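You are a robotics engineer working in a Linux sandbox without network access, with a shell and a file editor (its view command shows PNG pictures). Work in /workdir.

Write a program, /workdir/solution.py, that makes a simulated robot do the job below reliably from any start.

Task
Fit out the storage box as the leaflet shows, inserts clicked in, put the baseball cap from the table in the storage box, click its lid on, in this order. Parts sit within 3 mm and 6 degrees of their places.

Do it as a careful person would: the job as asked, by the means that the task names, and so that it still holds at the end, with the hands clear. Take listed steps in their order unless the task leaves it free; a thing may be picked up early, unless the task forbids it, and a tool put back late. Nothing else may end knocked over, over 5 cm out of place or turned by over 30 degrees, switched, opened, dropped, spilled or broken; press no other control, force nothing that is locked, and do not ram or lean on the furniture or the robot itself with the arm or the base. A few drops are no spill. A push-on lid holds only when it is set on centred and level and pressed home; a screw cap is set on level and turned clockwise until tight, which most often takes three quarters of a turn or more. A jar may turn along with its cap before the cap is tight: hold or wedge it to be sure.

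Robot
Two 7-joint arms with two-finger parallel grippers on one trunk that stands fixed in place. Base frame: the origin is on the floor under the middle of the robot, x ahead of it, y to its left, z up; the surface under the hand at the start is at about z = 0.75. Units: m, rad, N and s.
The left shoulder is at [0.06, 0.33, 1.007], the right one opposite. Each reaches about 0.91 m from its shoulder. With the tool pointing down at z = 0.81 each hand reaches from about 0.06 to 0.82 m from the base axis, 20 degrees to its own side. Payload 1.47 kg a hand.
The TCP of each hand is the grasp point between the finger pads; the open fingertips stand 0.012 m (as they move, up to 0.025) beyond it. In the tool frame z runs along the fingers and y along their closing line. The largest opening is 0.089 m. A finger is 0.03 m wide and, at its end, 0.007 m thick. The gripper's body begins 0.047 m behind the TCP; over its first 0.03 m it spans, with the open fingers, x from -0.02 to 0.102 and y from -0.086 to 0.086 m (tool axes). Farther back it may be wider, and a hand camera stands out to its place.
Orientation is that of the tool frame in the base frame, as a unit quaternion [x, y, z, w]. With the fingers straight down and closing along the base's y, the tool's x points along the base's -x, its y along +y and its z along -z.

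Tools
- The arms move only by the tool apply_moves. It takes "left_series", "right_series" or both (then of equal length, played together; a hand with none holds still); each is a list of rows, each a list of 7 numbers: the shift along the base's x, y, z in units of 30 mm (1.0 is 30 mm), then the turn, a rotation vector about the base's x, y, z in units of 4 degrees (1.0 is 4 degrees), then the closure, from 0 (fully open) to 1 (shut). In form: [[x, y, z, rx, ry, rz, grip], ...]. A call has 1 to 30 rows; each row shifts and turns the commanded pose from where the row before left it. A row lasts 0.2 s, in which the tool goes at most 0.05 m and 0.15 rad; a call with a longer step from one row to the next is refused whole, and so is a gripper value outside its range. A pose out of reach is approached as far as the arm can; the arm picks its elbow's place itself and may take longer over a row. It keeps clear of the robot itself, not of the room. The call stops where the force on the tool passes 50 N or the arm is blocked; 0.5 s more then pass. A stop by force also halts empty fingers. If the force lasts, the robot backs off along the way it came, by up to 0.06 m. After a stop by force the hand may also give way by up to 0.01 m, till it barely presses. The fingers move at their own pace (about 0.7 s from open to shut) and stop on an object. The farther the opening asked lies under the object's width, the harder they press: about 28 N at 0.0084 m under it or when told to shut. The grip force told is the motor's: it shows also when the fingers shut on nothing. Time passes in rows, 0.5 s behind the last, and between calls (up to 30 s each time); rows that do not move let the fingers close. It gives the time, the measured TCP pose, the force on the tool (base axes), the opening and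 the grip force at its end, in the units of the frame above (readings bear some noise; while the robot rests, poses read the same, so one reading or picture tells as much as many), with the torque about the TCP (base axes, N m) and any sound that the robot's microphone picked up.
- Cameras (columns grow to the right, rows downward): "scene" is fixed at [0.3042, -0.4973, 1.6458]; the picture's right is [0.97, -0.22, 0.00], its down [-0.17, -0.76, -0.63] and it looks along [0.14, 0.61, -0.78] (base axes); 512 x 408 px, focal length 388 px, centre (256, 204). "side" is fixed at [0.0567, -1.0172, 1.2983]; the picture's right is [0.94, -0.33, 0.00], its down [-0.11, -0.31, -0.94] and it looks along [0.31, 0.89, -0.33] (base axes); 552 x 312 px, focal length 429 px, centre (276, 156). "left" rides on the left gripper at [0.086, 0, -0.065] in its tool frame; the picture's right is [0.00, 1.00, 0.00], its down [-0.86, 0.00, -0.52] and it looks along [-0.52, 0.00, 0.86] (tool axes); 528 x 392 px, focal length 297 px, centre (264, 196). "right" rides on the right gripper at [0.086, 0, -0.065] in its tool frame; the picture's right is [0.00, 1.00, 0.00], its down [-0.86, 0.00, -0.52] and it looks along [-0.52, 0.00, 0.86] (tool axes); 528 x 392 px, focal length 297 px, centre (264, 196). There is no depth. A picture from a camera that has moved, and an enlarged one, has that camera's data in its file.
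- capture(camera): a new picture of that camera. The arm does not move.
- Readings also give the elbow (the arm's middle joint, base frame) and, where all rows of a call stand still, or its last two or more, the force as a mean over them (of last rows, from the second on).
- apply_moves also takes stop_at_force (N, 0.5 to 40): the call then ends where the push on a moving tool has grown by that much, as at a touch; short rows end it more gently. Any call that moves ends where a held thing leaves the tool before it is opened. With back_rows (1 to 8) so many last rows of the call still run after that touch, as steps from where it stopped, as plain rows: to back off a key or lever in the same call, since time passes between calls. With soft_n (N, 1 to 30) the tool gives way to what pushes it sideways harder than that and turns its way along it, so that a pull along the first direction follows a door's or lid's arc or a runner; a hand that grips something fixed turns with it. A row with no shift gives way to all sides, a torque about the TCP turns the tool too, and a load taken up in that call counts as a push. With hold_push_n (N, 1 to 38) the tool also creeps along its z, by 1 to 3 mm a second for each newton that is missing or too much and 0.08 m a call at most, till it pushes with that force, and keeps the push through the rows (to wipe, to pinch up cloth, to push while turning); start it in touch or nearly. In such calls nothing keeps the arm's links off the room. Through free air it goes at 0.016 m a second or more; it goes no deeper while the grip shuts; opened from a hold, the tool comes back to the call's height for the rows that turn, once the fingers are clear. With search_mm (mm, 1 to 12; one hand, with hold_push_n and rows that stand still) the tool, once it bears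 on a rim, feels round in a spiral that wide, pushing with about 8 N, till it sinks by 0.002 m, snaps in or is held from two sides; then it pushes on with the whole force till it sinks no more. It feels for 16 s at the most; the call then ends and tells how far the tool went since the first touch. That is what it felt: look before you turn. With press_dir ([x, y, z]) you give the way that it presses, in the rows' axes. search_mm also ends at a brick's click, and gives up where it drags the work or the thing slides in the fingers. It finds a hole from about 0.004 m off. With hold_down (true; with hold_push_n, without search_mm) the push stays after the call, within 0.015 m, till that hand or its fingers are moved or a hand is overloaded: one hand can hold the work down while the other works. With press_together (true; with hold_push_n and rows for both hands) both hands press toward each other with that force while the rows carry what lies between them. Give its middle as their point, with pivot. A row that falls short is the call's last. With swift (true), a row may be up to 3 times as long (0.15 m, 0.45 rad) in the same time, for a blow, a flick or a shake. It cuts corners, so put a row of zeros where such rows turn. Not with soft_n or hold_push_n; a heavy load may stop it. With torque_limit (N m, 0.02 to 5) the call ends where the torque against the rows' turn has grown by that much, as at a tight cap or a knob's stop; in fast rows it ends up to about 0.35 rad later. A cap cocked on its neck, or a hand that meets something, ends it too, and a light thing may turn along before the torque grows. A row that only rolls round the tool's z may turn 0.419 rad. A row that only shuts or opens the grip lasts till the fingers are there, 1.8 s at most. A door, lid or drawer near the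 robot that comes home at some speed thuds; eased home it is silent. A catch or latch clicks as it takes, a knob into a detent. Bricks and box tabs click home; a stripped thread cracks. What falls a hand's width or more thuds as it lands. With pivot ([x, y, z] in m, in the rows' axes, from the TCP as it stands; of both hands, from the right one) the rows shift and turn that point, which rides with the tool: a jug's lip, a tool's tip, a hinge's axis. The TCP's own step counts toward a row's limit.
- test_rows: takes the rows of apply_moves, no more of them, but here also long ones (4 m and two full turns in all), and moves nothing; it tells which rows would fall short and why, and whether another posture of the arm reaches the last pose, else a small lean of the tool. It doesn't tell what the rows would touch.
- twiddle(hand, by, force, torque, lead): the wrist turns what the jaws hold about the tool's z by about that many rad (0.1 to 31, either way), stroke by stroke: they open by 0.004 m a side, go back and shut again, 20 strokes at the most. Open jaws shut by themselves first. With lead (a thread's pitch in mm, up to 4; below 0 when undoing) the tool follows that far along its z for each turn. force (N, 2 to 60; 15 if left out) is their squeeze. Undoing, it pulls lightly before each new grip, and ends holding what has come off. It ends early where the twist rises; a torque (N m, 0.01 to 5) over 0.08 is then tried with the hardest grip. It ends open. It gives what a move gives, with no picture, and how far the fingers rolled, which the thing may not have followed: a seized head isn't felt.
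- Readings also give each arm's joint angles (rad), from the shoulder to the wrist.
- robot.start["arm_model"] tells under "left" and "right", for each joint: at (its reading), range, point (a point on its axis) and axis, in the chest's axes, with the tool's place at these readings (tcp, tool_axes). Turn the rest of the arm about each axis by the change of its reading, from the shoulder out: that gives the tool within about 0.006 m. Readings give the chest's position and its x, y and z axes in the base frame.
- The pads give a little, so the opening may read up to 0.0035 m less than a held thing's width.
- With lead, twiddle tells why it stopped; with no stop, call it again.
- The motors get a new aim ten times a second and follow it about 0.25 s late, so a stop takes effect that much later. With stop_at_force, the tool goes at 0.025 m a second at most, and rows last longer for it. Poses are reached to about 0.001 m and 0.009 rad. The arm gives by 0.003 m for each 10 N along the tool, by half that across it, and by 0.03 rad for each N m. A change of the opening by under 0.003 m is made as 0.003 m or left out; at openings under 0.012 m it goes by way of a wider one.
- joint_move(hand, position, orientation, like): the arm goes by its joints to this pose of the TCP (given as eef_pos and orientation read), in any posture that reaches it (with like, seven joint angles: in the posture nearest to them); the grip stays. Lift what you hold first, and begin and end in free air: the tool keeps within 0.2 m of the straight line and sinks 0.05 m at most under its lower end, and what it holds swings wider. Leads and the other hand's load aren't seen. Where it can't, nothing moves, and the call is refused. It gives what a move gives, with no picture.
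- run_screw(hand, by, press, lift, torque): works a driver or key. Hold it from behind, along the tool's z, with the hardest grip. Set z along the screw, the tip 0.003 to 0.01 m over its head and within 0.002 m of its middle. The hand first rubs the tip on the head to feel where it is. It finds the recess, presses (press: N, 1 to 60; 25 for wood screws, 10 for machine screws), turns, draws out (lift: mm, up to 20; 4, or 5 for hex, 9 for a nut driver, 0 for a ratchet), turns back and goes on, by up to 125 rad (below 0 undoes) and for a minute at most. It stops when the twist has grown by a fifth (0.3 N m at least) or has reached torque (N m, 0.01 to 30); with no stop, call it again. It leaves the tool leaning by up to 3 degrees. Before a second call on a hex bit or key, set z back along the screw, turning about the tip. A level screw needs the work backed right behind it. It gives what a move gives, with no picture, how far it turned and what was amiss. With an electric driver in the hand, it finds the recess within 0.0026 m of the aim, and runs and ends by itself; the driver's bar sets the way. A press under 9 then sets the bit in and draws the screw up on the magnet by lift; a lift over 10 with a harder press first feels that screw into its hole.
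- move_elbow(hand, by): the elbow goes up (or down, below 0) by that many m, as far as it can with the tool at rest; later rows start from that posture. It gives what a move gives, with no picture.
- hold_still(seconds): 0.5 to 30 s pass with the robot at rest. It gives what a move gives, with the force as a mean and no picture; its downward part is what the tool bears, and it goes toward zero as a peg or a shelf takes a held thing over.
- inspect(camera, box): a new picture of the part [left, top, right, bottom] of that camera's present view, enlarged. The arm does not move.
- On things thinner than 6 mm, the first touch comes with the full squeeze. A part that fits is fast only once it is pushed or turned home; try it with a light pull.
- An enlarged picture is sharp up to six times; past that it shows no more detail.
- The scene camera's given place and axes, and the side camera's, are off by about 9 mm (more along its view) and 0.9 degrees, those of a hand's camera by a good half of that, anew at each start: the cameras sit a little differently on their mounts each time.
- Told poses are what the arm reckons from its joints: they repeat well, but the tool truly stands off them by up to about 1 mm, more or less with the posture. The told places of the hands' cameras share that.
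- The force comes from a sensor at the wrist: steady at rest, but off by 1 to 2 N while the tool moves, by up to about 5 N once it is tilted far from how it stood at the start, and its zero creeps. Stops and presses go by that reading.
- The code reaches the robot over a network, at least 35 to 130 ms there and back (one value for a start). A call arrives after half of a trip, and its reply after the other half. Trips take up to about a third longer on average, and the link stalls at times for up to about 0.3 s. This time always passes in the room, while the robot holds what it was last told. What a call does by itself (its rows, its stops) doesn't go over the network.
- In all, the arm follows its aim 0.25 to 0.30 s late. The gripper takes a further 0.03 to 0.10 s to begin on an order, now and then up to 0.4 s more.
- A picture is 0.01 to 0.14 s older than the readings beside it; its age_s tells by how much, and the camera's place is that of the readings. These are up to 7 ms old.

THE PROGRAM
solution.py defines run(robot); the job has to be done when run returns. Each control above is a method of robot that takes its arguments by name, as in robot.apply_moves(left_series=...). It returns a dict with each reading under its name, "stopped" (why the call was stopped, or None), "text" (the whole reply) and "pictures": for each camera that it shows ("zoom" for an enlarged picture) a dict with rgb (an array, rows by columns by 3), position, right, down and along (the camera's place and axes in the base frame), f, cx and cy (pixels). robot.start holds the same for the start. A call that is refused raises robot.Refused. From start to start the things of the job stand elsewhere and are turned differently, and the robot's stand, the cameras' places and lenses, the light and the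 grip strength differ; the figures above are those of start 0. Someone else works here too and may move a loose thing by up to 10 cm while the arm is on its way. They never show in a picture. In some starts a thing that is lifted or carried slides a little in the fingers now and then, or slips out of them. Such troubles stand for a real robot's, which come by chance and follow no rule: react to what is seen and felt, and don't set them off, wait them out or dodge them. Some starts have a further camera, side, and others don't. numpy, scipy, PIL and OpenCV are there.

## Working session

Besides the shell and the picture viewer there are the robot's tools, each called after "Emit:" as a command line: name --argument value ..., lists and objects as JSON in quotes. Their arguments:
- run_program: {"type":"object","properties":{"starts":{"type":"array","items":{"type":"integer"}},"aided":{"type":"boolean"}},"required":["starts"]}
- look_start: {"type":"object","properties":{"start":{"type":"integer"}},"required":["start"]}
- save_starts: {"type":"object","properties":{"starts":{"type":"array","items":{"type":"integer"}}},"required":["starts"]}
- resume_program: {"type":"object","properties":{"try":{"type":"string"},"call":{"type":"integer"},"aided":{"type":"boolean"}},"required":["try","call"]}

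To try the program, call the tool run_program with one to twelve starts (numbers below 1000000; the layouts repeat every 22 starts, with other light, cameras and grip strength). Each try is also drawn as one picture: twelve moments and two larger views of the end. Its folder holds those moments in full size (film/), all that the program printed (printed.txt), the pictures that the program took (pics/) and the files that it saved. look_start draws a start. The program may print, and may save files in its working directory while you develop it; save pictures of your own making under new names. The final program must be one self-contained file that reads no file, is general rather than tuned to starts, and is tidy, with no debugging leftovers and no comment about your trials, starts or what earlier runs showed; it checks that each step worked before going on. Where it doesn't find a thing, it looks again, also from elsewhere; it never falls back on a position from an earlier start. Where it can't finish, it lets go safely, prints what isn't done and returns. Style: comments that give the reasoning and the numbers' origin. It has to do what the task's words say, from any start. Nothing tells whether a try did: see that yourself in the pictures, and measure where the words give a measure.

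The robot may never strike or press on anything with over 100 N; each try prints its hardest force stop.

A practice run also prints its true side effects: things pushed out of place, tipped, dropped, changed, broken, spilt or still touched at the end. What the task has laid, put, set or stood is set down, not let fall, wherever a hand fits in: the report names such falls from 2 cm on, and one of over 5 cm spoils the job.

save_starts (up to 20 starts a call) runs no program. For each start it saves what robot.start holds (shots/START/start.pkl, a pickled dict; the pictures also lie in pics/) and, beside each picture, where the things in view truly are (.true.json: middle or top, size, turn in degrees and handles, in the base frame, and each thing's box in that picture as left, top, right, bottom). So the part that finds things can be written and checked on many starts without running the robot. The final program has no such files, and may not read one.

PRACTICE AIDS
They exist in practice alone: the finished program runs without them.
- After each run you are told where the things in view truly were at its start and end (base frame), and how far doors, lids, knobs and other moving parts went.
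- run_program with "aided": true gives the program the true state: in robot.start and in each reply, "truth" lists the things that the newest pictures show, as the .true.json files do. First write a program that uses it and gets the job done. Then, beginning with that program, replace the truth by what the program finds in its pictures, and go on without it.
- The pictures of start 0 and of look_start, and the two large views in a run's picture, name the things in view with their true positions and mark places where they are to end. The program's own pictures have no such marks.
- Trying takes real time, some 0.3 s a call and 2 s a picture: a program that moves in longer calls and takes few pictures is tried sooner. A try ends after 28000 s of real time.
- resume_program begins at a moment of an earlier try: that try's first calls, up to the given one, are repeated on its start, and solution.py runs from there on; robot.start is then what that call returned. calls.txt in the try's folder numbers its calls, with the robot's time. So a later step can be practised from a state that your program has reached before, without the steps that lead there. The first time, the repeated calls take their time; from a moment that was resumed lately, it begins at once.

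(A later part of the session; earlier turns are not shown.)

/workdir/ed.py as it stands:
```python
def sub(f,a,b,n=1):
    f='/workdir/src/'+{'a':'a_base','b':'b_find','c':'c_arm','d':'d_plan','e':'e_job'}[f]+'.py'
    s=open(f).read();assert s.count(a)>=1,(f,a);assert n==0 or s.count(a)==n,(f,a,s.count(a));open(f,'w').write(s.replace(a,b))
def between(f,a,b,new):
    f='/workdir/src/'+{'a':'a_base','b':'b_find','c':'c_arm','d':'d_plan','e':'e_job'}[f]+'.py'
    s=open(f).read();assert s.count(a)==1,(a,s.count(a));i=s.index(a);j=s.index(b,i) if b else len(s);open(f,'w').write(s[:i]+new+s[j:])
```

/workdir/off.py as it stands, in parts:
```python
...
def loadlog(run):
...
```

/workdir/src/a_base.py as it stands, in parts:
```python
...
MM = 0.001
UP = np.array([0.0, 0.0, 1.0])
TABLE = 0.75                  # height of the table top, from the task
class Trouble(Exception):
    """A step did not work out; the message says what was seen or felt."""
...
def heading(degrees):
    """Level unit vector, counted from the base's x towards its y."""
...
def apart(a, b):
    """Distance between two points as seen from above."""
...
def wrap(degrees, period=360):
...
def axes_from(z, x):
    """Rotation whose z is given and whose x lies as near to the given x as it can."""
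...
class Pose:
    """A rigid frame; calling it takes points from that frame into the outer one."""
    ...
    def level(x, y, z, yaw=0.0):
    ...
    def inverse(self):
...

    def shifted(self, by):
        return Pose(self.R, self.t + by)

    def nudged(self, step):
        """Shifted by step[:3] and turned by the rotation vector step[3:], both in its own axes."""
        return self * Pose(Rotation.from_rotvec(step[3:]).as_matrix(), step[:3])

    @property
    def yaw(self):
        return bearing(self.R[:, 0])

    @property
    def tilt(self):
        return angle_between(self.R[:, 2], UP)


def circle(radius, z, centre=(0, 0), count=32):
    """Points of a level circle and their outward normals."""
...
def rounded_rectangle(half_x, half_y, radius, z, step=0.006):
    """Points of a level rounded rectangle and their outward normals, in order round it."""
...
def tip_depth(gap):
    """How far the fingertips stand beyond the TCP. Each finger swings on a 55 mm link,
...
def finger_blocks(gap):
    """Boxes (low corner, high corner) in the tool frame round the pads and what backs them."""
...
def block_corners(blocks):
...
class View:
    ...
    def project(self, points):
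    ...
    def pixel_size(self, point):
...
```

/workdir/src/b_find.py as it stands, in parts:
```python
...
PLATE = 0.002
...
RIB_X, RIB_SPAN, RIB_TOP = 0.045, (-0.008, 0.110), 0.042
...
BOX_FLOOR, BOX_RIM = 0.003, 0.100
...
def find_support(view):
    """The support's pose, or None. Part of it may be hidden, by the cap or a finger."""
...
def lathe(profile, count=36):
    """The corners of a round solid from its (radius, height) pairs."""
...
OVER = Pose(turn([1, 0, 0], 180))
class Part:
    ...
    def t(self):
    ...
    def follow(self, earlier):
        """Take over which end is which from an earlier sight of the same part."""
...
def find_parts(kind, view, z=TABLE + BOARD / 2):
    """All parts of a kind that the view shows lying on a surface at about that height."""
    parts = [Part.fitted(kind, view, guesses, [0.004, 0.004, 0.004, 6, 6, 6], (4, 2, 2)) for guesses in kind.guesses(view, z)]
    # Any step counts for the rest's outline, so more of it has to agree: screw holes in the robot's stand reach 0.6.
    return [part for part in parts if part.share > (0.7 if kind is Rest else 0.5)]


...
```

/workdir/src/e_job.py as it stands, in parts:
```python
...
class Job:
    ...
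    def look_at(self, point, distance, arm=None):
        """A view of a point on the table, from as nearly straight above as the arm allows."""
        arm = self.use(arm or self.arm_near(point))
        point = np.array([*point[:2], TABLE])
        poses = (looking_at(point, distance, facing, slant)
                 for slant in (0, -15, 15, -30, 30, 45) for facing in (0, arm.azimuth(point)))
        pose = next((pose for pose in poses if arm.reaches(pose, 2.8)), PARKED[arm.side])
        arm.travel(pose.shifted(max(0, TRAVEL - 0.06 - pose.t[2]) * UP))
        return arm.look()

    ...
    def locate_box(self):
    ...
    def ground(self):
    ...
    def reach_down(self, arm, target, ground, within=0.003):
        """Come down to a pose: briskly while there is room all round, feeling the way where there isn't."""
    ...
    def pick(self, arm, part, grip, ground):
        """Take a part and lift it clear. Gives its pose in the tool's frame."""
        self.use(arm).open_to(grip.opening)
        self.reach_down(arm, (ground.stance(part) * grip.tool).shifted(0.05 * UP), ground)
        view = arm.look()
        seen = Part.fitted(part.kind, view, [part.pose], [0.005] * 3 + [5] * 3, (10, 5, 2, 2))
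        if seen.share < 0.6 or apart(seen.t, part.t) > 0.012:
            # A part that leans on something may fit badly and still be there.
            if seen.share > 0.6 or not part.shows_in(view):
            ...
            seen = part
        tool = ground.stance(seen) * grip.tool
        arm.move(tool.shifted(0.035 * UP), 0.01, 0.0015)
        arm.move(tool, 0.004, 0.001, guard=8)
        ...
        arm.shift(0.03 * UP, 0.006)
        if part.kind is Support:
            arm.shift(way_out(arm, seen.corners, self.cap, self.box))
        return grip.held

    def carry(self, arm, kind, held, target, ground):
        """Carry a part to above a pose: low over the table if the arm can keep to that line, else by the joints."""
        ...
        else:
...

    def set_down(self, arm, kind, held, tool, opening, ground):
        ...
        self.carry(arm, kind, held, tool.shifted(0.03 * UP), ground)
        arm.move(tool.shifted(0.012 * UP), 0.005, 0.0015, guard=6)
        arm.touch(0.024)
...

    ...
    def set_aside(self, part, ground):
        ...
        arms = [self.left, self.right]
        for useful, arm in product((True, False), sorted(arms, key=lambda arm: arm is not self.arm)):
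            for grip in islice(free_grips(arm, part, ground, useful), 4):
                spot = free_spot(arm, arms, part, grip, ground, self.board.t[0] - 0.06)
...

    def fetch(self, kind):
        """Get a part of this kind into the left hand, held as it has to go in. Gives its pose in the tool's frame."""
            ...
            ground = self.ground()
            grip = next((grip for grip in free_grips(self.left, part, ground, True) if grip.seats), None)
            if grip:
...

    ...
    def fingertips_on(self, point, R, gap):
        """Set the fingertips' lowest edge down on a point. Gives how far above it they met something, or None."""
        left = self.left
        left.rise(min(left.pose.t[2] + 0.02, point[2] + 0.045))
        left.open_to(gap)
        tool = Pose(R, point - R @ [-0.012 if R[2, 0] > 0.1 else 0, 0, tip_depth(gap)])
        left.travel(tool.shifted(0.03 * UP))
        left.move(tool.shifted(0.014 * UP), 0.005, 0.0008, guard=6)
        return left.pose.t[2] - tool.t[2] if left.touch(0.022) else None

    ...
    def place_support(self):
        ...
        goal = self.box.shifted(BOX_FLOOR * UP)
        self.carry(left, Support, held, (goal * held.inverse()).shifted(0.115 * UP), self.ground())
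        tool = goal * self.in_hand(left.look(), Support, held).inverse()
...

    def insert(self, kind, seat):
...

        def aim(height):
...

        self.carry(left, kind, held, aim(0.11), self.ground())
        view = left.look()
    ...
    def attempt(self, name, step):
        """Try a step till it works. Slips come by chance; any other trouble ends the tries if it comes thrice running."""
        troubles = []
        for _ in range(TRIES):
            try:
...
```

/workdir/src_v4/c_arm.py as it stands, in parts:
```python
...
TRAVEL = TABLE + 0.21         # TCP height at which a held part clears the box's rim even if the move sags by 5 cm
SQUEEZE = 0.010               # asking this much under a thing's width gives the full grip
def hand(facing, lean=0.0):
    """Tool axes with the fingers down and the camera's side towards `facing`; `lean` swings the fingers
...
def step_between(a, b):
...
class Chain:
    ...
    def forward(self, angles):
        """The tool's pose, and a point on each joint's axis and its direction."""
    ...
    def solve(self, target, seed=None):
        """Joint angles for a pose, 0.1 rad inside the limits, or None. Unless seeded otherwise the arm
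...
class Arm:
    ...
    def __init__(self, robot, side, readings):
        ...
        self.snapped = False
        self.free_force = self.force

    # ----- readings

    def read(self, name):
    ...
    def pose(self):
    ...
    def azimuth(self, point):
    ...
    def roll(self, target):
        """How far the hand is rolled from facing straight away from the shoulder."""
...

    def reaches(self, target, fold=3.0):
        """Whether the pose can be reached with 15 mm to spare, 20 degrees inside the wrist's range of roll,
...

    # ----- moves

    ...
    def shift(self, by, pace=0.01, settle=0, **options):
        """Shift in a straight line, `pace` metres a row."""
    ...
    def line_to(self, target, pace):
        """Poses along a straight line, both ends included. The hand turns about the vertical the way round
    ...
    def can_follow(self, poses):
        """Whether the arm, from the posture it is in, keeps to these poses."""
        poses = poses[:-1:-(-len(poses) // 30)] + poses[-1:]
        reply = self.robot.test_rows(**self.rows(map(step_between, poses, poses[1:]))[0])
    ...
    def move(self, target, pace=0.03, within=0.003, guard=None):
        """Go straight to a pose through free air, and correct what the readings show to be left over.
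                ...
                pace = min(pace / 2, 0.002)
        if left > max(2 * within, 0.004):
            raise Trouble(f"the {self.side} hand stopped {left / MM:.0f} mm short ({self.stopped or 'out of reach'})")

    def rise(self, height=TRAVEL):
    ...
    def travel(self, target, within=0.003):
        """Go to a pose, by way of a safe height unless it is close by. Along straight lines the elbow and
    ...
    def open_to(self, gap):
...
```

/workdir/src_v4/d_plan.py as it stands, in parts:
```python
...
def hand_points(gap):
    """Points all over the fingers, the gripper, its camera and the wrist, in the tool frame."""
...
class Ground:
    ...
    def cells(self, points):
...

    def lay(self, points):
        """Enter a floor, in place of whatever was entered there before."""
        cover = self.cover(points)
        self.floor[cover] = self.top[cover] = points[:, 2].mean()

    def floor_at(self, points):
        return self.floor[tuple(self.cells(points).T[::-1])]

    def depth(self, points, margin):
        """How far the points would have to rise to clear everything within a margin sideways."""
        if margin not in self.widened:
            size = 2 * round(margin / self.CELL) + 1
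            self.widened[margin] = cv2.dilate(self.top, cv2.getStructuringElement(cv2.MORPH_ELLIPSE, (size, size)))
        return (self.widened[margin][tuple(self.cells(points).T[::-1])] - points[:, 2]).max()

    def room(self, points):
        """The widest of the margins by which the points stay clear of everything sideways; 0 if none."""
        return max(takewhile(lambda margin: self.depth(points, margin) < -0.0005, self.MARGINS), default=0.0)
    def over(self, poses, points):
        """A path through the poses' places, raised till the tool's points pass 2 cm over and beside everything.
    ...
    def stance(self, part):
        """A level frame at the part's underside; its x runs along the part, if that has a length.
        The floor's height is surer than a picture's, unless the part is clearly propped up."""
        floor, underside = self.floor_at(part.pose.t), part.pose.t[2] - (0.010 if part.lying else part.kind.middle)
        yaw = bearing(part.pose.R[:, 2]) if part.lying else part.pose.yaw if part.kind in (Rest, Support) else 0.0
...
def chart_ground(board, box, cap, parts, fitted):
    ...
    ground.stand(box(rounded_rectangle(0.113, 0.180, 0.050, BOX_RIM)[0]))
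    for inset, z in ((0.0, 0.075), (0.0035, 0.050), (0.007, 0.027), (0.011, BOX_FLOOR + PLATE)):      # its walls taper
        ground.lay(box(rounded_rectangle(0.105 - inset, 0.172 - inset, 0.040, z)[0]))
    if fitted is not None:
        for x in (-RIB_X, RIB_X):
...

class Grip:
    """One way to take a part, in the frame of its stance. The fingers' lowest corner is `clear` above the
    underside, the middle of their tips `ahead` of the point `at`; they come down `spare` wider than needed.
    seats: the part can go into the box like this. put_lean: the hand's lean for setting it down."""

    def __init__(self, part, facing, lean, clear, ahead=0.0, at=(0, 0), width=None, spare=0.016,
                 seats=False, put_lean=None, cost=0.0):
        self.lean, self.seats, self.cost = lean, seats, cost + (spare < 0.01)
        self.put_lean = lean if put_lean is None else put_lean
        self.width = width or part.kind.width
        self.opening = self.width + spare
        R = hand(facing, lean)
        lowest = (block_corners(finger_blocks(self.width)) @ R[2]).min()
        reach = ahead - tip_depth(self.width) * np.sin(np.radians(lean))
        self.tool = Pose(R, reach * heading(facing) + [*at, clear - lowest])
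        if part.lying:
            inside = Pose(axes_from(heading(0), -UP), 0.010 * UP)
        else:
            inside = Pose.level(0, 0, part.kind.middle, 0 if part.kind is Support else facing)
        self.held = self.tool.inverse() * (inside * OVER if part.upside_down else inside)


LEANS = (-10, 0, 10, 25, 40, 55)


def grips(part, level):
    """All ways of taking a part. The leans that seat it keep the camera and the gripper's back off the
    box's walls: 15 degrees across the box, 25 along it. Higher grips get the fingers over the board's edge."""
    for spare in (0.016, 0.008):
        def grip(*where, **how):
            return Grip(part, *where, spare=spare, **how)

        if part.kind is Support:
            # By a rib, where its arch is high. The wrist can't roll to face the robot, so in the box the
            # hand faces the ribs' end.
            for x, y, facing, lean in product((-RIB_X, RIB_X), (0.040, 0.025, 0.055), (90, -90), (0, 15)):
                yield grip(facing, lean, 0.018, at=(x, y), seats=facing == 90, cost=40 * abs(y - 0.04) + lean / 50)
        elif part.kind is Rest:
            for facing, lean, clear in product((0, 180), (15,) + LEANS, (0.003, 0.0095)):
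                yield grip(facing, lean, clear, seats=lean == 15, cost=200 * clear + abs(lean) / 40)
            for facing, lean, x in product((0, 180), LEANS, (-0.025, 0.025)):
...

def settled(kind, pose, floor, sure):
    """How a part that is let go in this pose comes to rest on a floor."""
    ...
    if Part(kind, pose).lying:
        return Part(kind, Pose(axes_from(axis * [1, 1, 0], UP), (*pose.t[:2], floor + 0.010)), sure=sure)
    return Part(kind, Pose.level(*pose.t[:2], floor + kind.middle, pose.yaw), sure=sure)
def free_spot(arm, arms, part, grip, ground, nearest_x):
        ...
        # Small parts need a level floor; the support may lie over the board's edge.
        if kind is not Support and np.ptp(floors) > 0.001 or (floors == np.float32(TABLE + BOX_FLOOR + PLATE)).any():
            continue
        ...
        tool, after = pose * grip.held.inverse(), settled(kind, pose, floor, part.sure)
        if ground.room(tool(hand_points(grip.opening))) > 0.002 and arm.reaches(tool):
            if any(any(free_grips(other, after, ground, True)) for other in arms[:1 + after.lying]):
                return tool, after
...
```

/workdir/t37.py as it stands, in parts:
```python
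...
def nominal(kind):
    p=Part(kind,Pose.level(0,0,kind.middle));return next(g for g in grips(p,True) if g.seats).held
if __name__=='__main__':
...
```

```bash
cd /workdir; cat t26.py; cat t27.py | head -40
```

```text
import sys;A=sys.argv[1:];sys.argv=sys.argv[:1]
exec(open('t14.py').read().split("if __name__")[0])
import cv2
rng=np.random.default_rng(int(A[0]));res=[]
def place(kind,box,sup,g,inside):
    for _ in range(999):
        if inside: x,y=rng.uniform(-.09,.09),rng.uniform(-.16,.16)
        else: x,y=rng.uniform(-.17,.19),rng.uniform(-.25,.12)
        P=box*Pose.level(x,y,0,rng.uniform(0,360))
        z=TABLE+BOX_FLOOR+PLATE if inside else float(g.floor_at(P.t)) 
        if not inside and z>TABLE+.0081: z=TABLE
        lying=kind is Capsule and rng.random()<.85
        p=Part(kind,Pose(P.R@turn([1,0,0],90*lying),(*P.t[:2],z+(.01 if lying else kind.middle))))
        c=box.inverse()(p.corners);q=np.abs(c[:,:2])-[.055,.122]
        d=np.linalg.norm(np.maximum(q,0),axis=1)+np.minimum(q.max(1),0)   # distance from the core
        if inside:
            pts=np.concatenate([p.pose(s*kind.corners) for s in(1,.75,.5,.25,0)])
            if d.max()>.037 or (g.top[tuple(g.cells(pts).T[::-1])]>z+.001)[np.tile(d,5)<.03].any(): continue
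        else:
            if d.min()<.042 or d.min()>.10 or np.ptp(np.r_[g.floor_at(p.corners)[d>.06],z])>.001 or (g.top[tuple(g.cells(p.corners).T[::-1])]>z+.001)[d>.06].any(): continue
        return p,(x,y)
for n in range(int(A[1])):
    s=rng.integers(22);board,box,cap,sup,parts,l=world(s);fit=box.shifted(BOX_FLOOR*UP)
    kind=[Rest,Ring,Ring,Capsule,Capsule][n%5];inside=n%2==0
    done={Rest:[],Ring:[(Rest,REST_SEAT)],Capsule:[(Rest,REST_SEAT)]+[(Ring,p) for p in RING_PEGS]}[kind]
    seated=[Part(k,fit*Pose.level(*q,PLATE+k.middle)) for k,q in done]
    others=[p for p in parts if p.kind is Capsule or p.kind is Ring and kind is Rest][:1 if kind is Capsule else 9]
    g=chart_ground(board,box,cap,others+seated,fit)
    r=place(kind,box,fit,g,inside)
    if r is None: continue
    p,xy=r;ok=''
    if any(gr.seats for gr in free_grips(L,p,g,True)): ok='seat'
    else:
        for arm in(L,R):
            G=list(islice(free_grips(arm,p,g,False),4))
            if G: ok='nospot'
            if any(free_spot(arm,[L,R],p,gr,g,board.t[0]-.06) for gr in G[:2]): ok='aside';break
    res.append((kind.__name__,inside,xy,ok,s,p.lying,wrap(bearing(p.pose.R[:,2] if p.lying else p.pose.R[:,0])-box.yaw,180)))
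pickle.dump(res,open(f'v/mc{A[0]}.pkl','wb'))
import pickle,collections,numpy as np
R=sum((pickle.load(open(f'v/mc{k}.pkl','rb')) for k in(1,2)),[])
print(sorted(collections.Counter((r[0],r[1],r[3]) for r in R).items()))
for r in sorted(R,key=lambda r:r[:2]):
    if r[3] in('','nospot'): print(r[0],'in' if r[1] else 'out',np.round(np.array(r[2])*1e3),r[3],'L',r[4],r[5],round(r[6]))
```

```bash
cd /workdir; python3 - <<'E'
from ed import *
sub('b','''screw holes in the robot's stand reach 0.6.
    return [part for part in parts if part.share > (0.7 if''','''screw holes in the robot's stand reach 0.6.
    return [part for part in parts if part.share > (0.66 if''')
# ---- arm
sub('c','''        self.free_force = self.force

    # ----- readings''','''        self.free_force = self.force
        self.missed = []                          # poses that it has failed to get to, not to be planned again

    # ----- readings''')
between('c','    def reaches(self, target, fold=3.0):','    # ----- moves','''    def reaches(self, target, ground=None, fold=3.0):
        """Whether the pose can be reached with 15 mm to spare, 20 degrees inside the wrist's range of roll,
        with the elbow folded by less than `fold` (its stop is at 3.16 rad) and the wrist clear of the ground."""
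        wrist = target((0, 0, -0.25))
        if abs(self.roll(target)) > 155 or np.linalg.norm(wrist - self.chain.shoulder) > 0.73:
            return False
        if apart(wrist, self.chain.shoulder * [1, -1, 1]) < 0.19:        # the other arm's upper arm is there
            return False
        if any(apart(target.t, pose.t) < 0.025 and np.linalg.norm(step_between(target, pose)[3:]) < 0.14 for pose in self.missed):
            return False
        spare = 0.015 * heading(self.azimuth(target.t))
        angles = self.chain.solve(target.shifted(spare))
        if angles is None or angles[3] > fold:
            return False
        # The wrist's joint stands 76 mm off the tool's axis, in a housing that has to miss the arm's own foot.
        joint = self.chain.forward(angles)[1][5] - spare
        if joint[2] < TABLE + 0.17 and apart(joint, self.chain.shoulder) < 0.24:
            return False
        return ground is None or ground.depth(joint + lathe([(0.04, -0.06), (0.085, -0.05)], 12), 0.020) < 0

''')
sub('c','''        poses = poses[:-1:-(-len(poses) // 30)] + poses[-1:]''','''        poses = poses[:-2:1 + len(poses) // 28] + poses[-2:]''')
sub('c','''        if left > max(2 * within, 0.004):
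''','''        if left > max(2 * within, 0.004):
            self.missed.append(target)
''')
# ---- planner
sub('d','''    def lay(self, points):
        """Enter a floor, in place of whatever was entered there before."""
        cover = self.cover(points)
        self.floor[cover] = self.top[cover] = points[:, 2].mean()
''','''    def hollow(self, points):
        """Enter a level surface in place of whatever stood there before."""
        self.top[self.cover(points)] = points[:, 2].mean()

    def lay(self, points):
        """Enter a level surface that parts may lie on."""
        self.hollow(points)
        self.floor[self.cover(points)] = points[:, 2].mean()
''')
sub('d','''    for inset, z in ((0.0, 0.075), (0.0035, 0.050), (0.007, 0.027), (0.011, BOX_FLOOR + PLATE)):      # its walls taper
        ground.lay(box(rounded_rectangle(0.105 - inset, 0.172 - inset, 0.040, z)[0]))
''','''    for inset, z in ((0.0, 0.075), (0.0035, 0.050), (0.007, 0.027)):          # its walls taper
        ground.hollow(box(rounded_rectangle(0.105 - inset, 0.172 - inset, 0.040, z)[0]))
    ground.lay(box(rounded_rectangle(0.094, 0.161, 0.040, BOX_FLOOR + PLATE)[0]))
''')
sub('d','''        floor, underside = self.floor_at''','''        if part.kind is Support and part.pose.tilt > 6:
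            return part.pose
        floor, underside = self.floor_at''')
sub('d','''        """A level frame at the part's underside; its x runs along the part, if that has a length.
''','''        """A frame at the part's underside, level for all but a slanting support; its x runs along the part.
''')
sub('d','''    def floor_at(self, points):
        return self.floor[tuple(self.cells(points).T[::-1])]
''','''    def floor_at(self, points):
        return self.floor[tuple(self.cells(points).T[::-1])]

    def in_box(self, points):
        return (self.floor_at(points) == np.float32(TABLE + BOX_FLOOR + PLATE)).any()

    def bears_flat(self, part):
        """Whether a part surely lies level. A picture tells the rest's tilt to 3 degrees and the others' only to 7,
        but mostly a tilt comes from lying half on the board, or on something in the box."""
        propped = self.floor_at(part.corners).max() > self.floor_at(part.t) or self.in_box(part.t)
        return not propped and abs(wrap(part.pose.tilt, 180)) < (6 if part.kind is Rest else 14)
''')
sub('d',''' or (floors == np.float32(TABLE + BOX_FLOOR + PLATE)).any():''',''' or ground.in_box(footprint):''')
between('d','class Grip:','def settled(','''class Grip:
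    """One way to take a part, in the frame of its stance. The fingers' lowest corner is `clear` above the
    underside, the middle of their tips `ahead` of the point `at`. They come down `spare` wider than needed
    and `short` of their place, and go the rest of the way level.
    seats: the part can go into the box like this. put_lean: the hand's lean for setting it down."""

    def __init__(self, part, facing, lean, clear, ahead=0.0, at=(0, 0), width=None, spare=0.016, short=0.0,
                 seats=False, put_lean=None, cost=0.0):
        self.lean, self.short, self.seats, self.cost = lean, short, seats, cost + (spare < 0.01) + 100 * short
        self.put_lean = lean if put_lean is None else put_lean
        self.width = round(width or part.kind.width, 3)
        self.opening = self.width + spare
        R = hand(facing, lean)
        lowest = (block_corners(finger_blocks(self.width)) @ R[2]).min()
        reach = ahead - tip_depth(self.width) * np.sin(np.radians(lean))
        self.tool = Pose(R, reach * heading(facing) + [*at, clear - lowest])
        self.lowered = self.tool.shifted(-short * heading(facing))
        if part.lying:
            inside = Pose(axes_from(heading(0), -UP), part.height / 2 * UP)
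        else:
            inside = Pose.level(0, 0, part.kind.middle, 0 if part.kind is Support else facing)
        self.held = self.tool.inverse() * (inside * OVER if part.upside_down else inside)


def proper_grips(part, flat):
    """The ways of taking a part that seat it or turn it. The leans that seat it keep the camera and the
    gripper's back off the box's walls: 15 degrees across the box, 25 along it."""
    for spare in (0.016, 0.008):
        grip = partial(Grip, part, spare=spare)
        if part.kind is Support:
            # By a rib, where its arch is high. The wrist can't roll to face the robot, so in the box the
            # hand faces the ribs' end.
            for x, y, lean in product((-RIB_X, RIB_X), (0.040, 0.025, 0.055), (0, 15)):
                yield grip(90, lean, 0.018, at=(x, y), seats=True, cost=40 * abs(y - 0.04) + lean / 50)
        elif part.lying:
            # A quarter turn about the closing line raises the end that the hand faces. Leaning back by more than
            # 25 degrees would put the camera on the table, forward by more than 65 the gripper's back.
            for facing in (0,) if part.sure else (0, 180):
                yield grip(facing, -25, 0.002, 0.003, put_lean=65)
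        elif part.upside_down:
            # Set down tilted by 50 degrees or more it falls on its side, and which way its top then points is known.
            for facing, lean in product(range(0, 360, 15), (25, 35)):
                yield grip(facing, lean, 0.013, 0.005, put_lean=-25, cost=(35 - lean) / 20)
        elif flat and part.kind is Rest:
            # The higher grip gets the fingers over the board's edge.
            for facing, clear in product((0, 180), (0.003, 0.0095)):
                yield grip(facing, 15, clear, seats=True, cost=200 * clear)
        elif flat:
            # A capsule's lower 13 mm stay free for the socket, which is 9.4 mm deep.
            for facing in range(0, 360, 15):
                yield grip(facing, 25, *((0.013, 0.005) if part.kind is Capsule else (0.0015, 0.006)), seats=True)


def rough_grips(part, _):
    """Many more ways, good only for getting a part into the open. Gripped askew, it turns as the fingers shut."""
    leans, spares = (-25, -10, 0, 10, 25, 40, 55), (0.016, 0.008)
    if part.kind is Support:
        for x, y, facing, lean, spare in product((-RIB_X, RIB_X), (0.040, 0.025, 0.055), (90, -90), (0, 15, -15), spares):
            yield Grip(part, facing, lean, 0.018, at=(x, y), spare=spare, cost=40 * abs(y - 0.04) + abs(lean) / 50)
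        return
    for facing in (0, 15, -15, 180, 165, -165) if part.kind is Rest else range(0, 360, 15):
        along, across = np.abs(heading(facing)[:2])
        askew = across if part.lying or part.kind is Rest else 0
        # A finger is as wide as a capsule is long, so the same stretch of either comes between the two.
        width = part.kind.width * along + 2 * min(0.015, part.kind.middle if part.lying else 1) * across if askew else None
        offsets = (0, -0.025, 0.025) if part.kind is Rest else (0, -0.007, 0.007)
        # The tips have to pass a lying cylinder's axis. Coming down short gets them under the box's flared wall.
        for lean, offset, share, spare, short in product(leans, offsets, (0.12, 0.35, 0.6)[:3 - part.lying], spares, (0, 0.025)):
            for ahead in {lean / 4 * MM + offset, min(0, lean / 4 * MM) + min(0, offset)}:
                yield Grip(part, facing, lean, share * part.height, ahead, width=width, spare=spare, short=short,
                           cost=5 * share + abs(lean - 15) / 40 + 150 * abs(ahead - lean / 4 * MM) + 2 * askew * (along + 0.5))


def free_grips(arm, part, ground, grips):
    """Those of the grips that the arm can make without touching anything else, best first."""
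    stance, rated = ground.stance(part), []
    for grip in grips(part, ground.bears_flat(part)):
        tool = stance * grip.lowered
        if not (grip.short and ground.in_box(part.t)):
            room = ground.room(tool(np.r_[hand_points(grip.opening), hand_points(grip.width)]))
            if room:
                rated.append((grip.cost + 0.008 / room + abs(arm.roll(tool)) / 120, grip, tool))
    for _, grip, tool in sorted(rated, key=lambda r: r[0]):
        if arm.reaches(tool, ground) and arm.reaches(Pose(tool.R, (*tool.t[:2], TRAVEL))):
            yield grip


''')
sub('d','''(0.010 if part.lying else part.kind.middle)''','''(0 if part.kind is Support else part.height / 2)''')
sub('d','''(*pose.t[:2], floor + 0.010)), sure=sure)''','''(*pose.t[:2], floor + kind.width / 2)), sure=sure)''')
sub('d','''> 0.002 and arm.reaches(tool):
            if any(any(free_grips(other, after, ground, True)) for other in arms[:1 + after.lying]):''','''> 0.002 and arm.reaches(tool, ground):
            if any(any(free_grips(other, after, ground, proper_grips)) for other in arms[:1 + after.lying]):''')
sub('b','''    @property
    def upside_down(self):''','''    @property
    def height(self):
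        return self.kind.width if self.lying else 2 * self.kind.middle

    @property
    def upside_down(self):''')
# ---- job
sub('e','arm.reaches(pose, 2.8)','arm.reaches(pose, fold=2.8)')
sub('e','''        self.reach_down(arm, (ground.stance(part) * grip.tool).shifted(0.05 * UP), ground)
''','''        self.reach_down(arm, ground.stance(part) * grip.lowered.shifted(0.05 * UP), ground)
''')
between('e','''        tool = ground.stance(seen) * grip.tool
''','''        if part.kind is Support:
            arm.shift(way_out''','''        stance = ground.stance(seen)
        lowered, tool = stance * grip.lowered, stance * grip.tool
        arm.move(stance * grip.lowered.shifted(0.035 * UP), 0.01, 0.0015)
        arm.move(lowered, 0.004, 0.001, guard=8)
        if grip.short:
            arm.move(tool, 0.004, 0.001, guard=8)
        arm.open_to(part.kind.width - SQUEEZE)
        if not arm.gripping:
            raise Trouble(f"the fingers missed the {part.kind.name}")
        self.let_go = lambda: self.set_down(arm, part.kind, grip.held, lowered, grip.opening, ground)
        if grip.short:
            arm.shift(lowered.t - tool.t + 0.003 * UP, 0.006)
        arm.shift(0.03 * UP, 0.006)
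''')
between('e','    def carry(self','        arm.move(tool.shifted(0.012 * UP)','''    def carry(self, arm, kind, held, target, height, ground):
        """Carry a part to that height above a pose: low over the table if the arm can keep to that line and
        go on down from there, else by the joints."""
        points = np.r_[hand_points(kind.width), held(kind.corners), held(0.5 * kind.corners)]
        path = ground.over(arm.line_to(target.shifted(height * UP), 0.03), points)
        if arm.can_follow(path + [target]):
            arm.follow(path)
        else:
            arm.travel(Pose(target.R, (*target.t[:2], max(TRAVEL, path[-1].t[2]))))
        arm.move(path[-1], 0.012, 0.002)

    def set_down(self, arm, kind, held, tool, opening, ground):
        """Carry a part to where it stands with the tool about at this pose, lower it till it does, and let go."""
        self.carry(arm, kind, held, tool, 0.03, ground)
''')
sub('e','''        for useful, arm in product((True, False), sorted(arms, key=lambda arm: arm is not self.arm)):
            for grip in islice(free_grips(arm, part, ground, useful), 4):''','''        for grips, arm in product((proper_grips, rough_grips), sorted(arms, key=lambda arm: arm is not self.arm)):
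            for grip in islice(free_grips(arm, part, ground, grips), 4):''')
sub('e','free_grips(self.left, part, ground, True)','free_grips(self.left, part, ground, proper_grips)')
sub('e','''(goal * held.inverse()).shifted(0.115 * UP), self.ground())''','''goal * held.inverse(), 0.115, self.ground())''')
sub('e','''held, aim(0.11), self.ground())''','''held, aim(0), 0.11, self.ground())''')
sub('e','''        left = self.left
        held = self.fetch(kind)

''','''        left = self.left
        if self.mishap is not None:
            self.locate_box()
        held = self.fetch(kind)

''')
sub('e','''        troubles = []
''','''        troubles, self.left.missed, self.right.missed = [], [], []
''')
E
sed -i 's/next(g for g in grips(p,True) if g.seats)/next(proper_grips(p,True))/' t37.py
sed -i 's/free_grips(L,p,g,True)/free_grips(L,p,g,proper_grips)/; s/free_grips(arm,p,g,False)/free_grips(arm,p,g,rough_grips)/' t26.py
time (python3 t26.py 1 60 & python3 t26.py 2 60; wait); python3 t27.py
```

```text
[(('Capsule', False, ''), 1), (('Capsule', False, 'aside'), 22), (('Capsule', False, 'seat'), 1), (('Capsule', True, ''), 9), (('Capsule', True, 'aside'), 15), (('Rest', False, ''), 2), (('Rest', False, 'aside'), 6), (('Rest', False, 'seat'), 4), (('Rest', True, ''), 2), (('Rest', True, 'aside'), 10), (('Ring', False, 'aside'), 20), (('Ring', False, 'seat'), 4), (('Ring', True, ''), 3), (('Ring', True, 'aside'), 21)]
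Capsule out [157.  88.]  L 7 True 8
Capsule in [-25. 122.]  L 15 True -15
Capsule in [-30.  25.]  L 12 True 90
Capsule in [25. -5.]  L 13 True 71
Capsule in [-77.  74.]  L 20 True -69
Capsule in [ 27. 142.]  L 0 True 33
Capsule in [-34. 120.]  L 8 True -17
Capsule in [69. 35.]  L 5 True 66
Capsule in [ 24. -23.]  L 10 True -54
Capsule in [-37. -12.]  L 2 True 66
Rest out [148.  95.]  L 13 False 56
Rest out [ -55. -179.]  L 20 False -5
Rest in [ -16. -121.]  L 18 False -17
Rest in [-52. -78.]  L 13 False -85
Ring in [-24. 122.]  L 8 False 57
Ring in [ 30. 129.]  L 10 False -48
Ring in [71. 86.]  L 21 False 8
real	4m17.706s
user	8m4.037s
sys	0m0.538s
```

```bash
cd /workdir; cat > t42.py <<'E'
from off import *
D=loadlog('040_start24');ims=[]
D2=loadlog('040_start26')
for c in (D2[8],D2[2],D2[3],D[2]):
    v=c['v'];p=find_support(v)
    if p is None: continue
    u=v.project(p((0,.05,.02)));k=500/(.2/v.pixel_size(p.t));im=cv2.warpAffine(v.rgb*1.6,np.array([[k,0,250-k*u[0]],[0,k,250-k*u[1]]]),(500,500),flags=cv2.INTER_CUBIC).clip(0,255).astype('u1')
    pts=[[x,.051+.059*np.cos(a),.002+.04*np.sin(a)] for x in(-.045,.045) for a in np.linspace(0,np.pi,19)]
    for q in v.project(p(pts)): cv2.circle(im,tuple(np.round((q-u)*k+250).astype(int).tolist()),1,(255,255,0),-1)
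    ims.append(im)
cv2.imwrite('v/a.png',np.hstack(ims[:3])[...,::-1])
E
python3 t42.py
```

```text
(no output)
```

View /workdir/v/a.png

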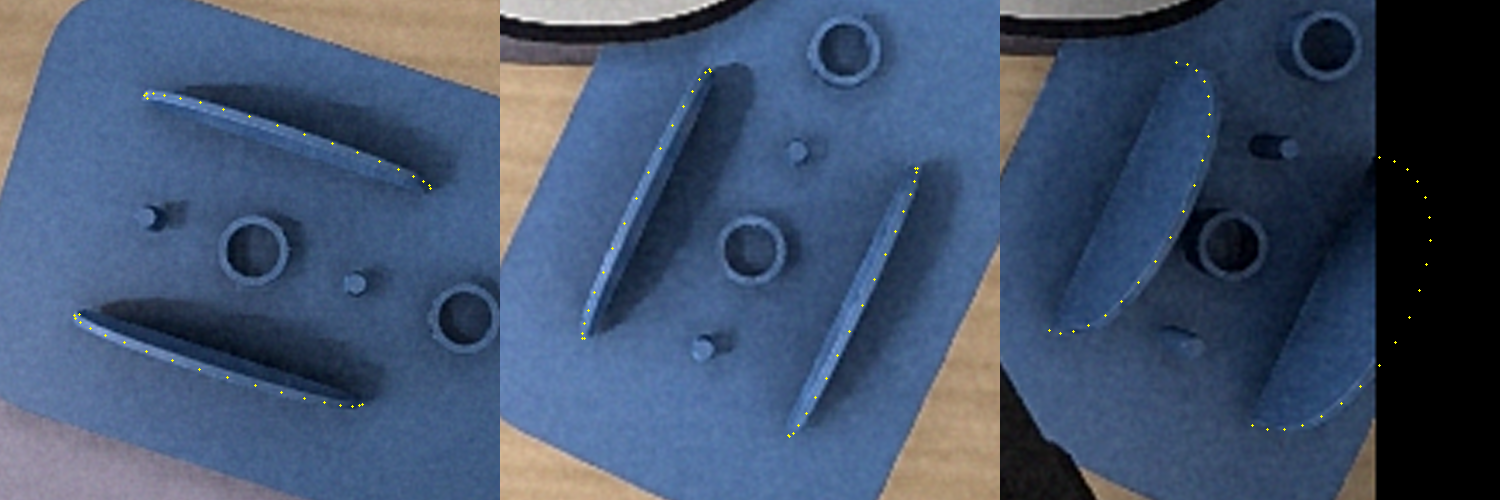

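```bash
cd /workdir && wc -l src/*.py && cat build.py
```

```text
   412 src/a_base.py
   322 src/b_find.py
   282 src/c_arm.py
   309 src/d_plan.py
   642 src/e_job.py
  1967 total
# build.py            -> final; build.py dev [run step] [patch.py] -> with trace wrapper (resuming at that step of that run)
import sys,glob,pickle
s=''.join(open(f).read() for f in sorted(glob.glob('/workdir/src/*.py')))
a=sys.argv[1:]
if a:
    for p in [x for x in a if x.endswith('.py')]: s+='\n'+open(p).read();a.remove(p)
    s+=open('/workdir/dev2.py').read()
if len(a)>1:
    st=pickle.load(open(glob.glob(f'/workdir/runs/{a[1]}*/log.pkl')[0],'rb'))['states'][int(a[2])]
    s+='\nRESUME=%r\n'%(st,);print('resume at call',st[1])
open('/workdir/solution.py','w').write(s)
compile(s,'solution.py','exec')
```

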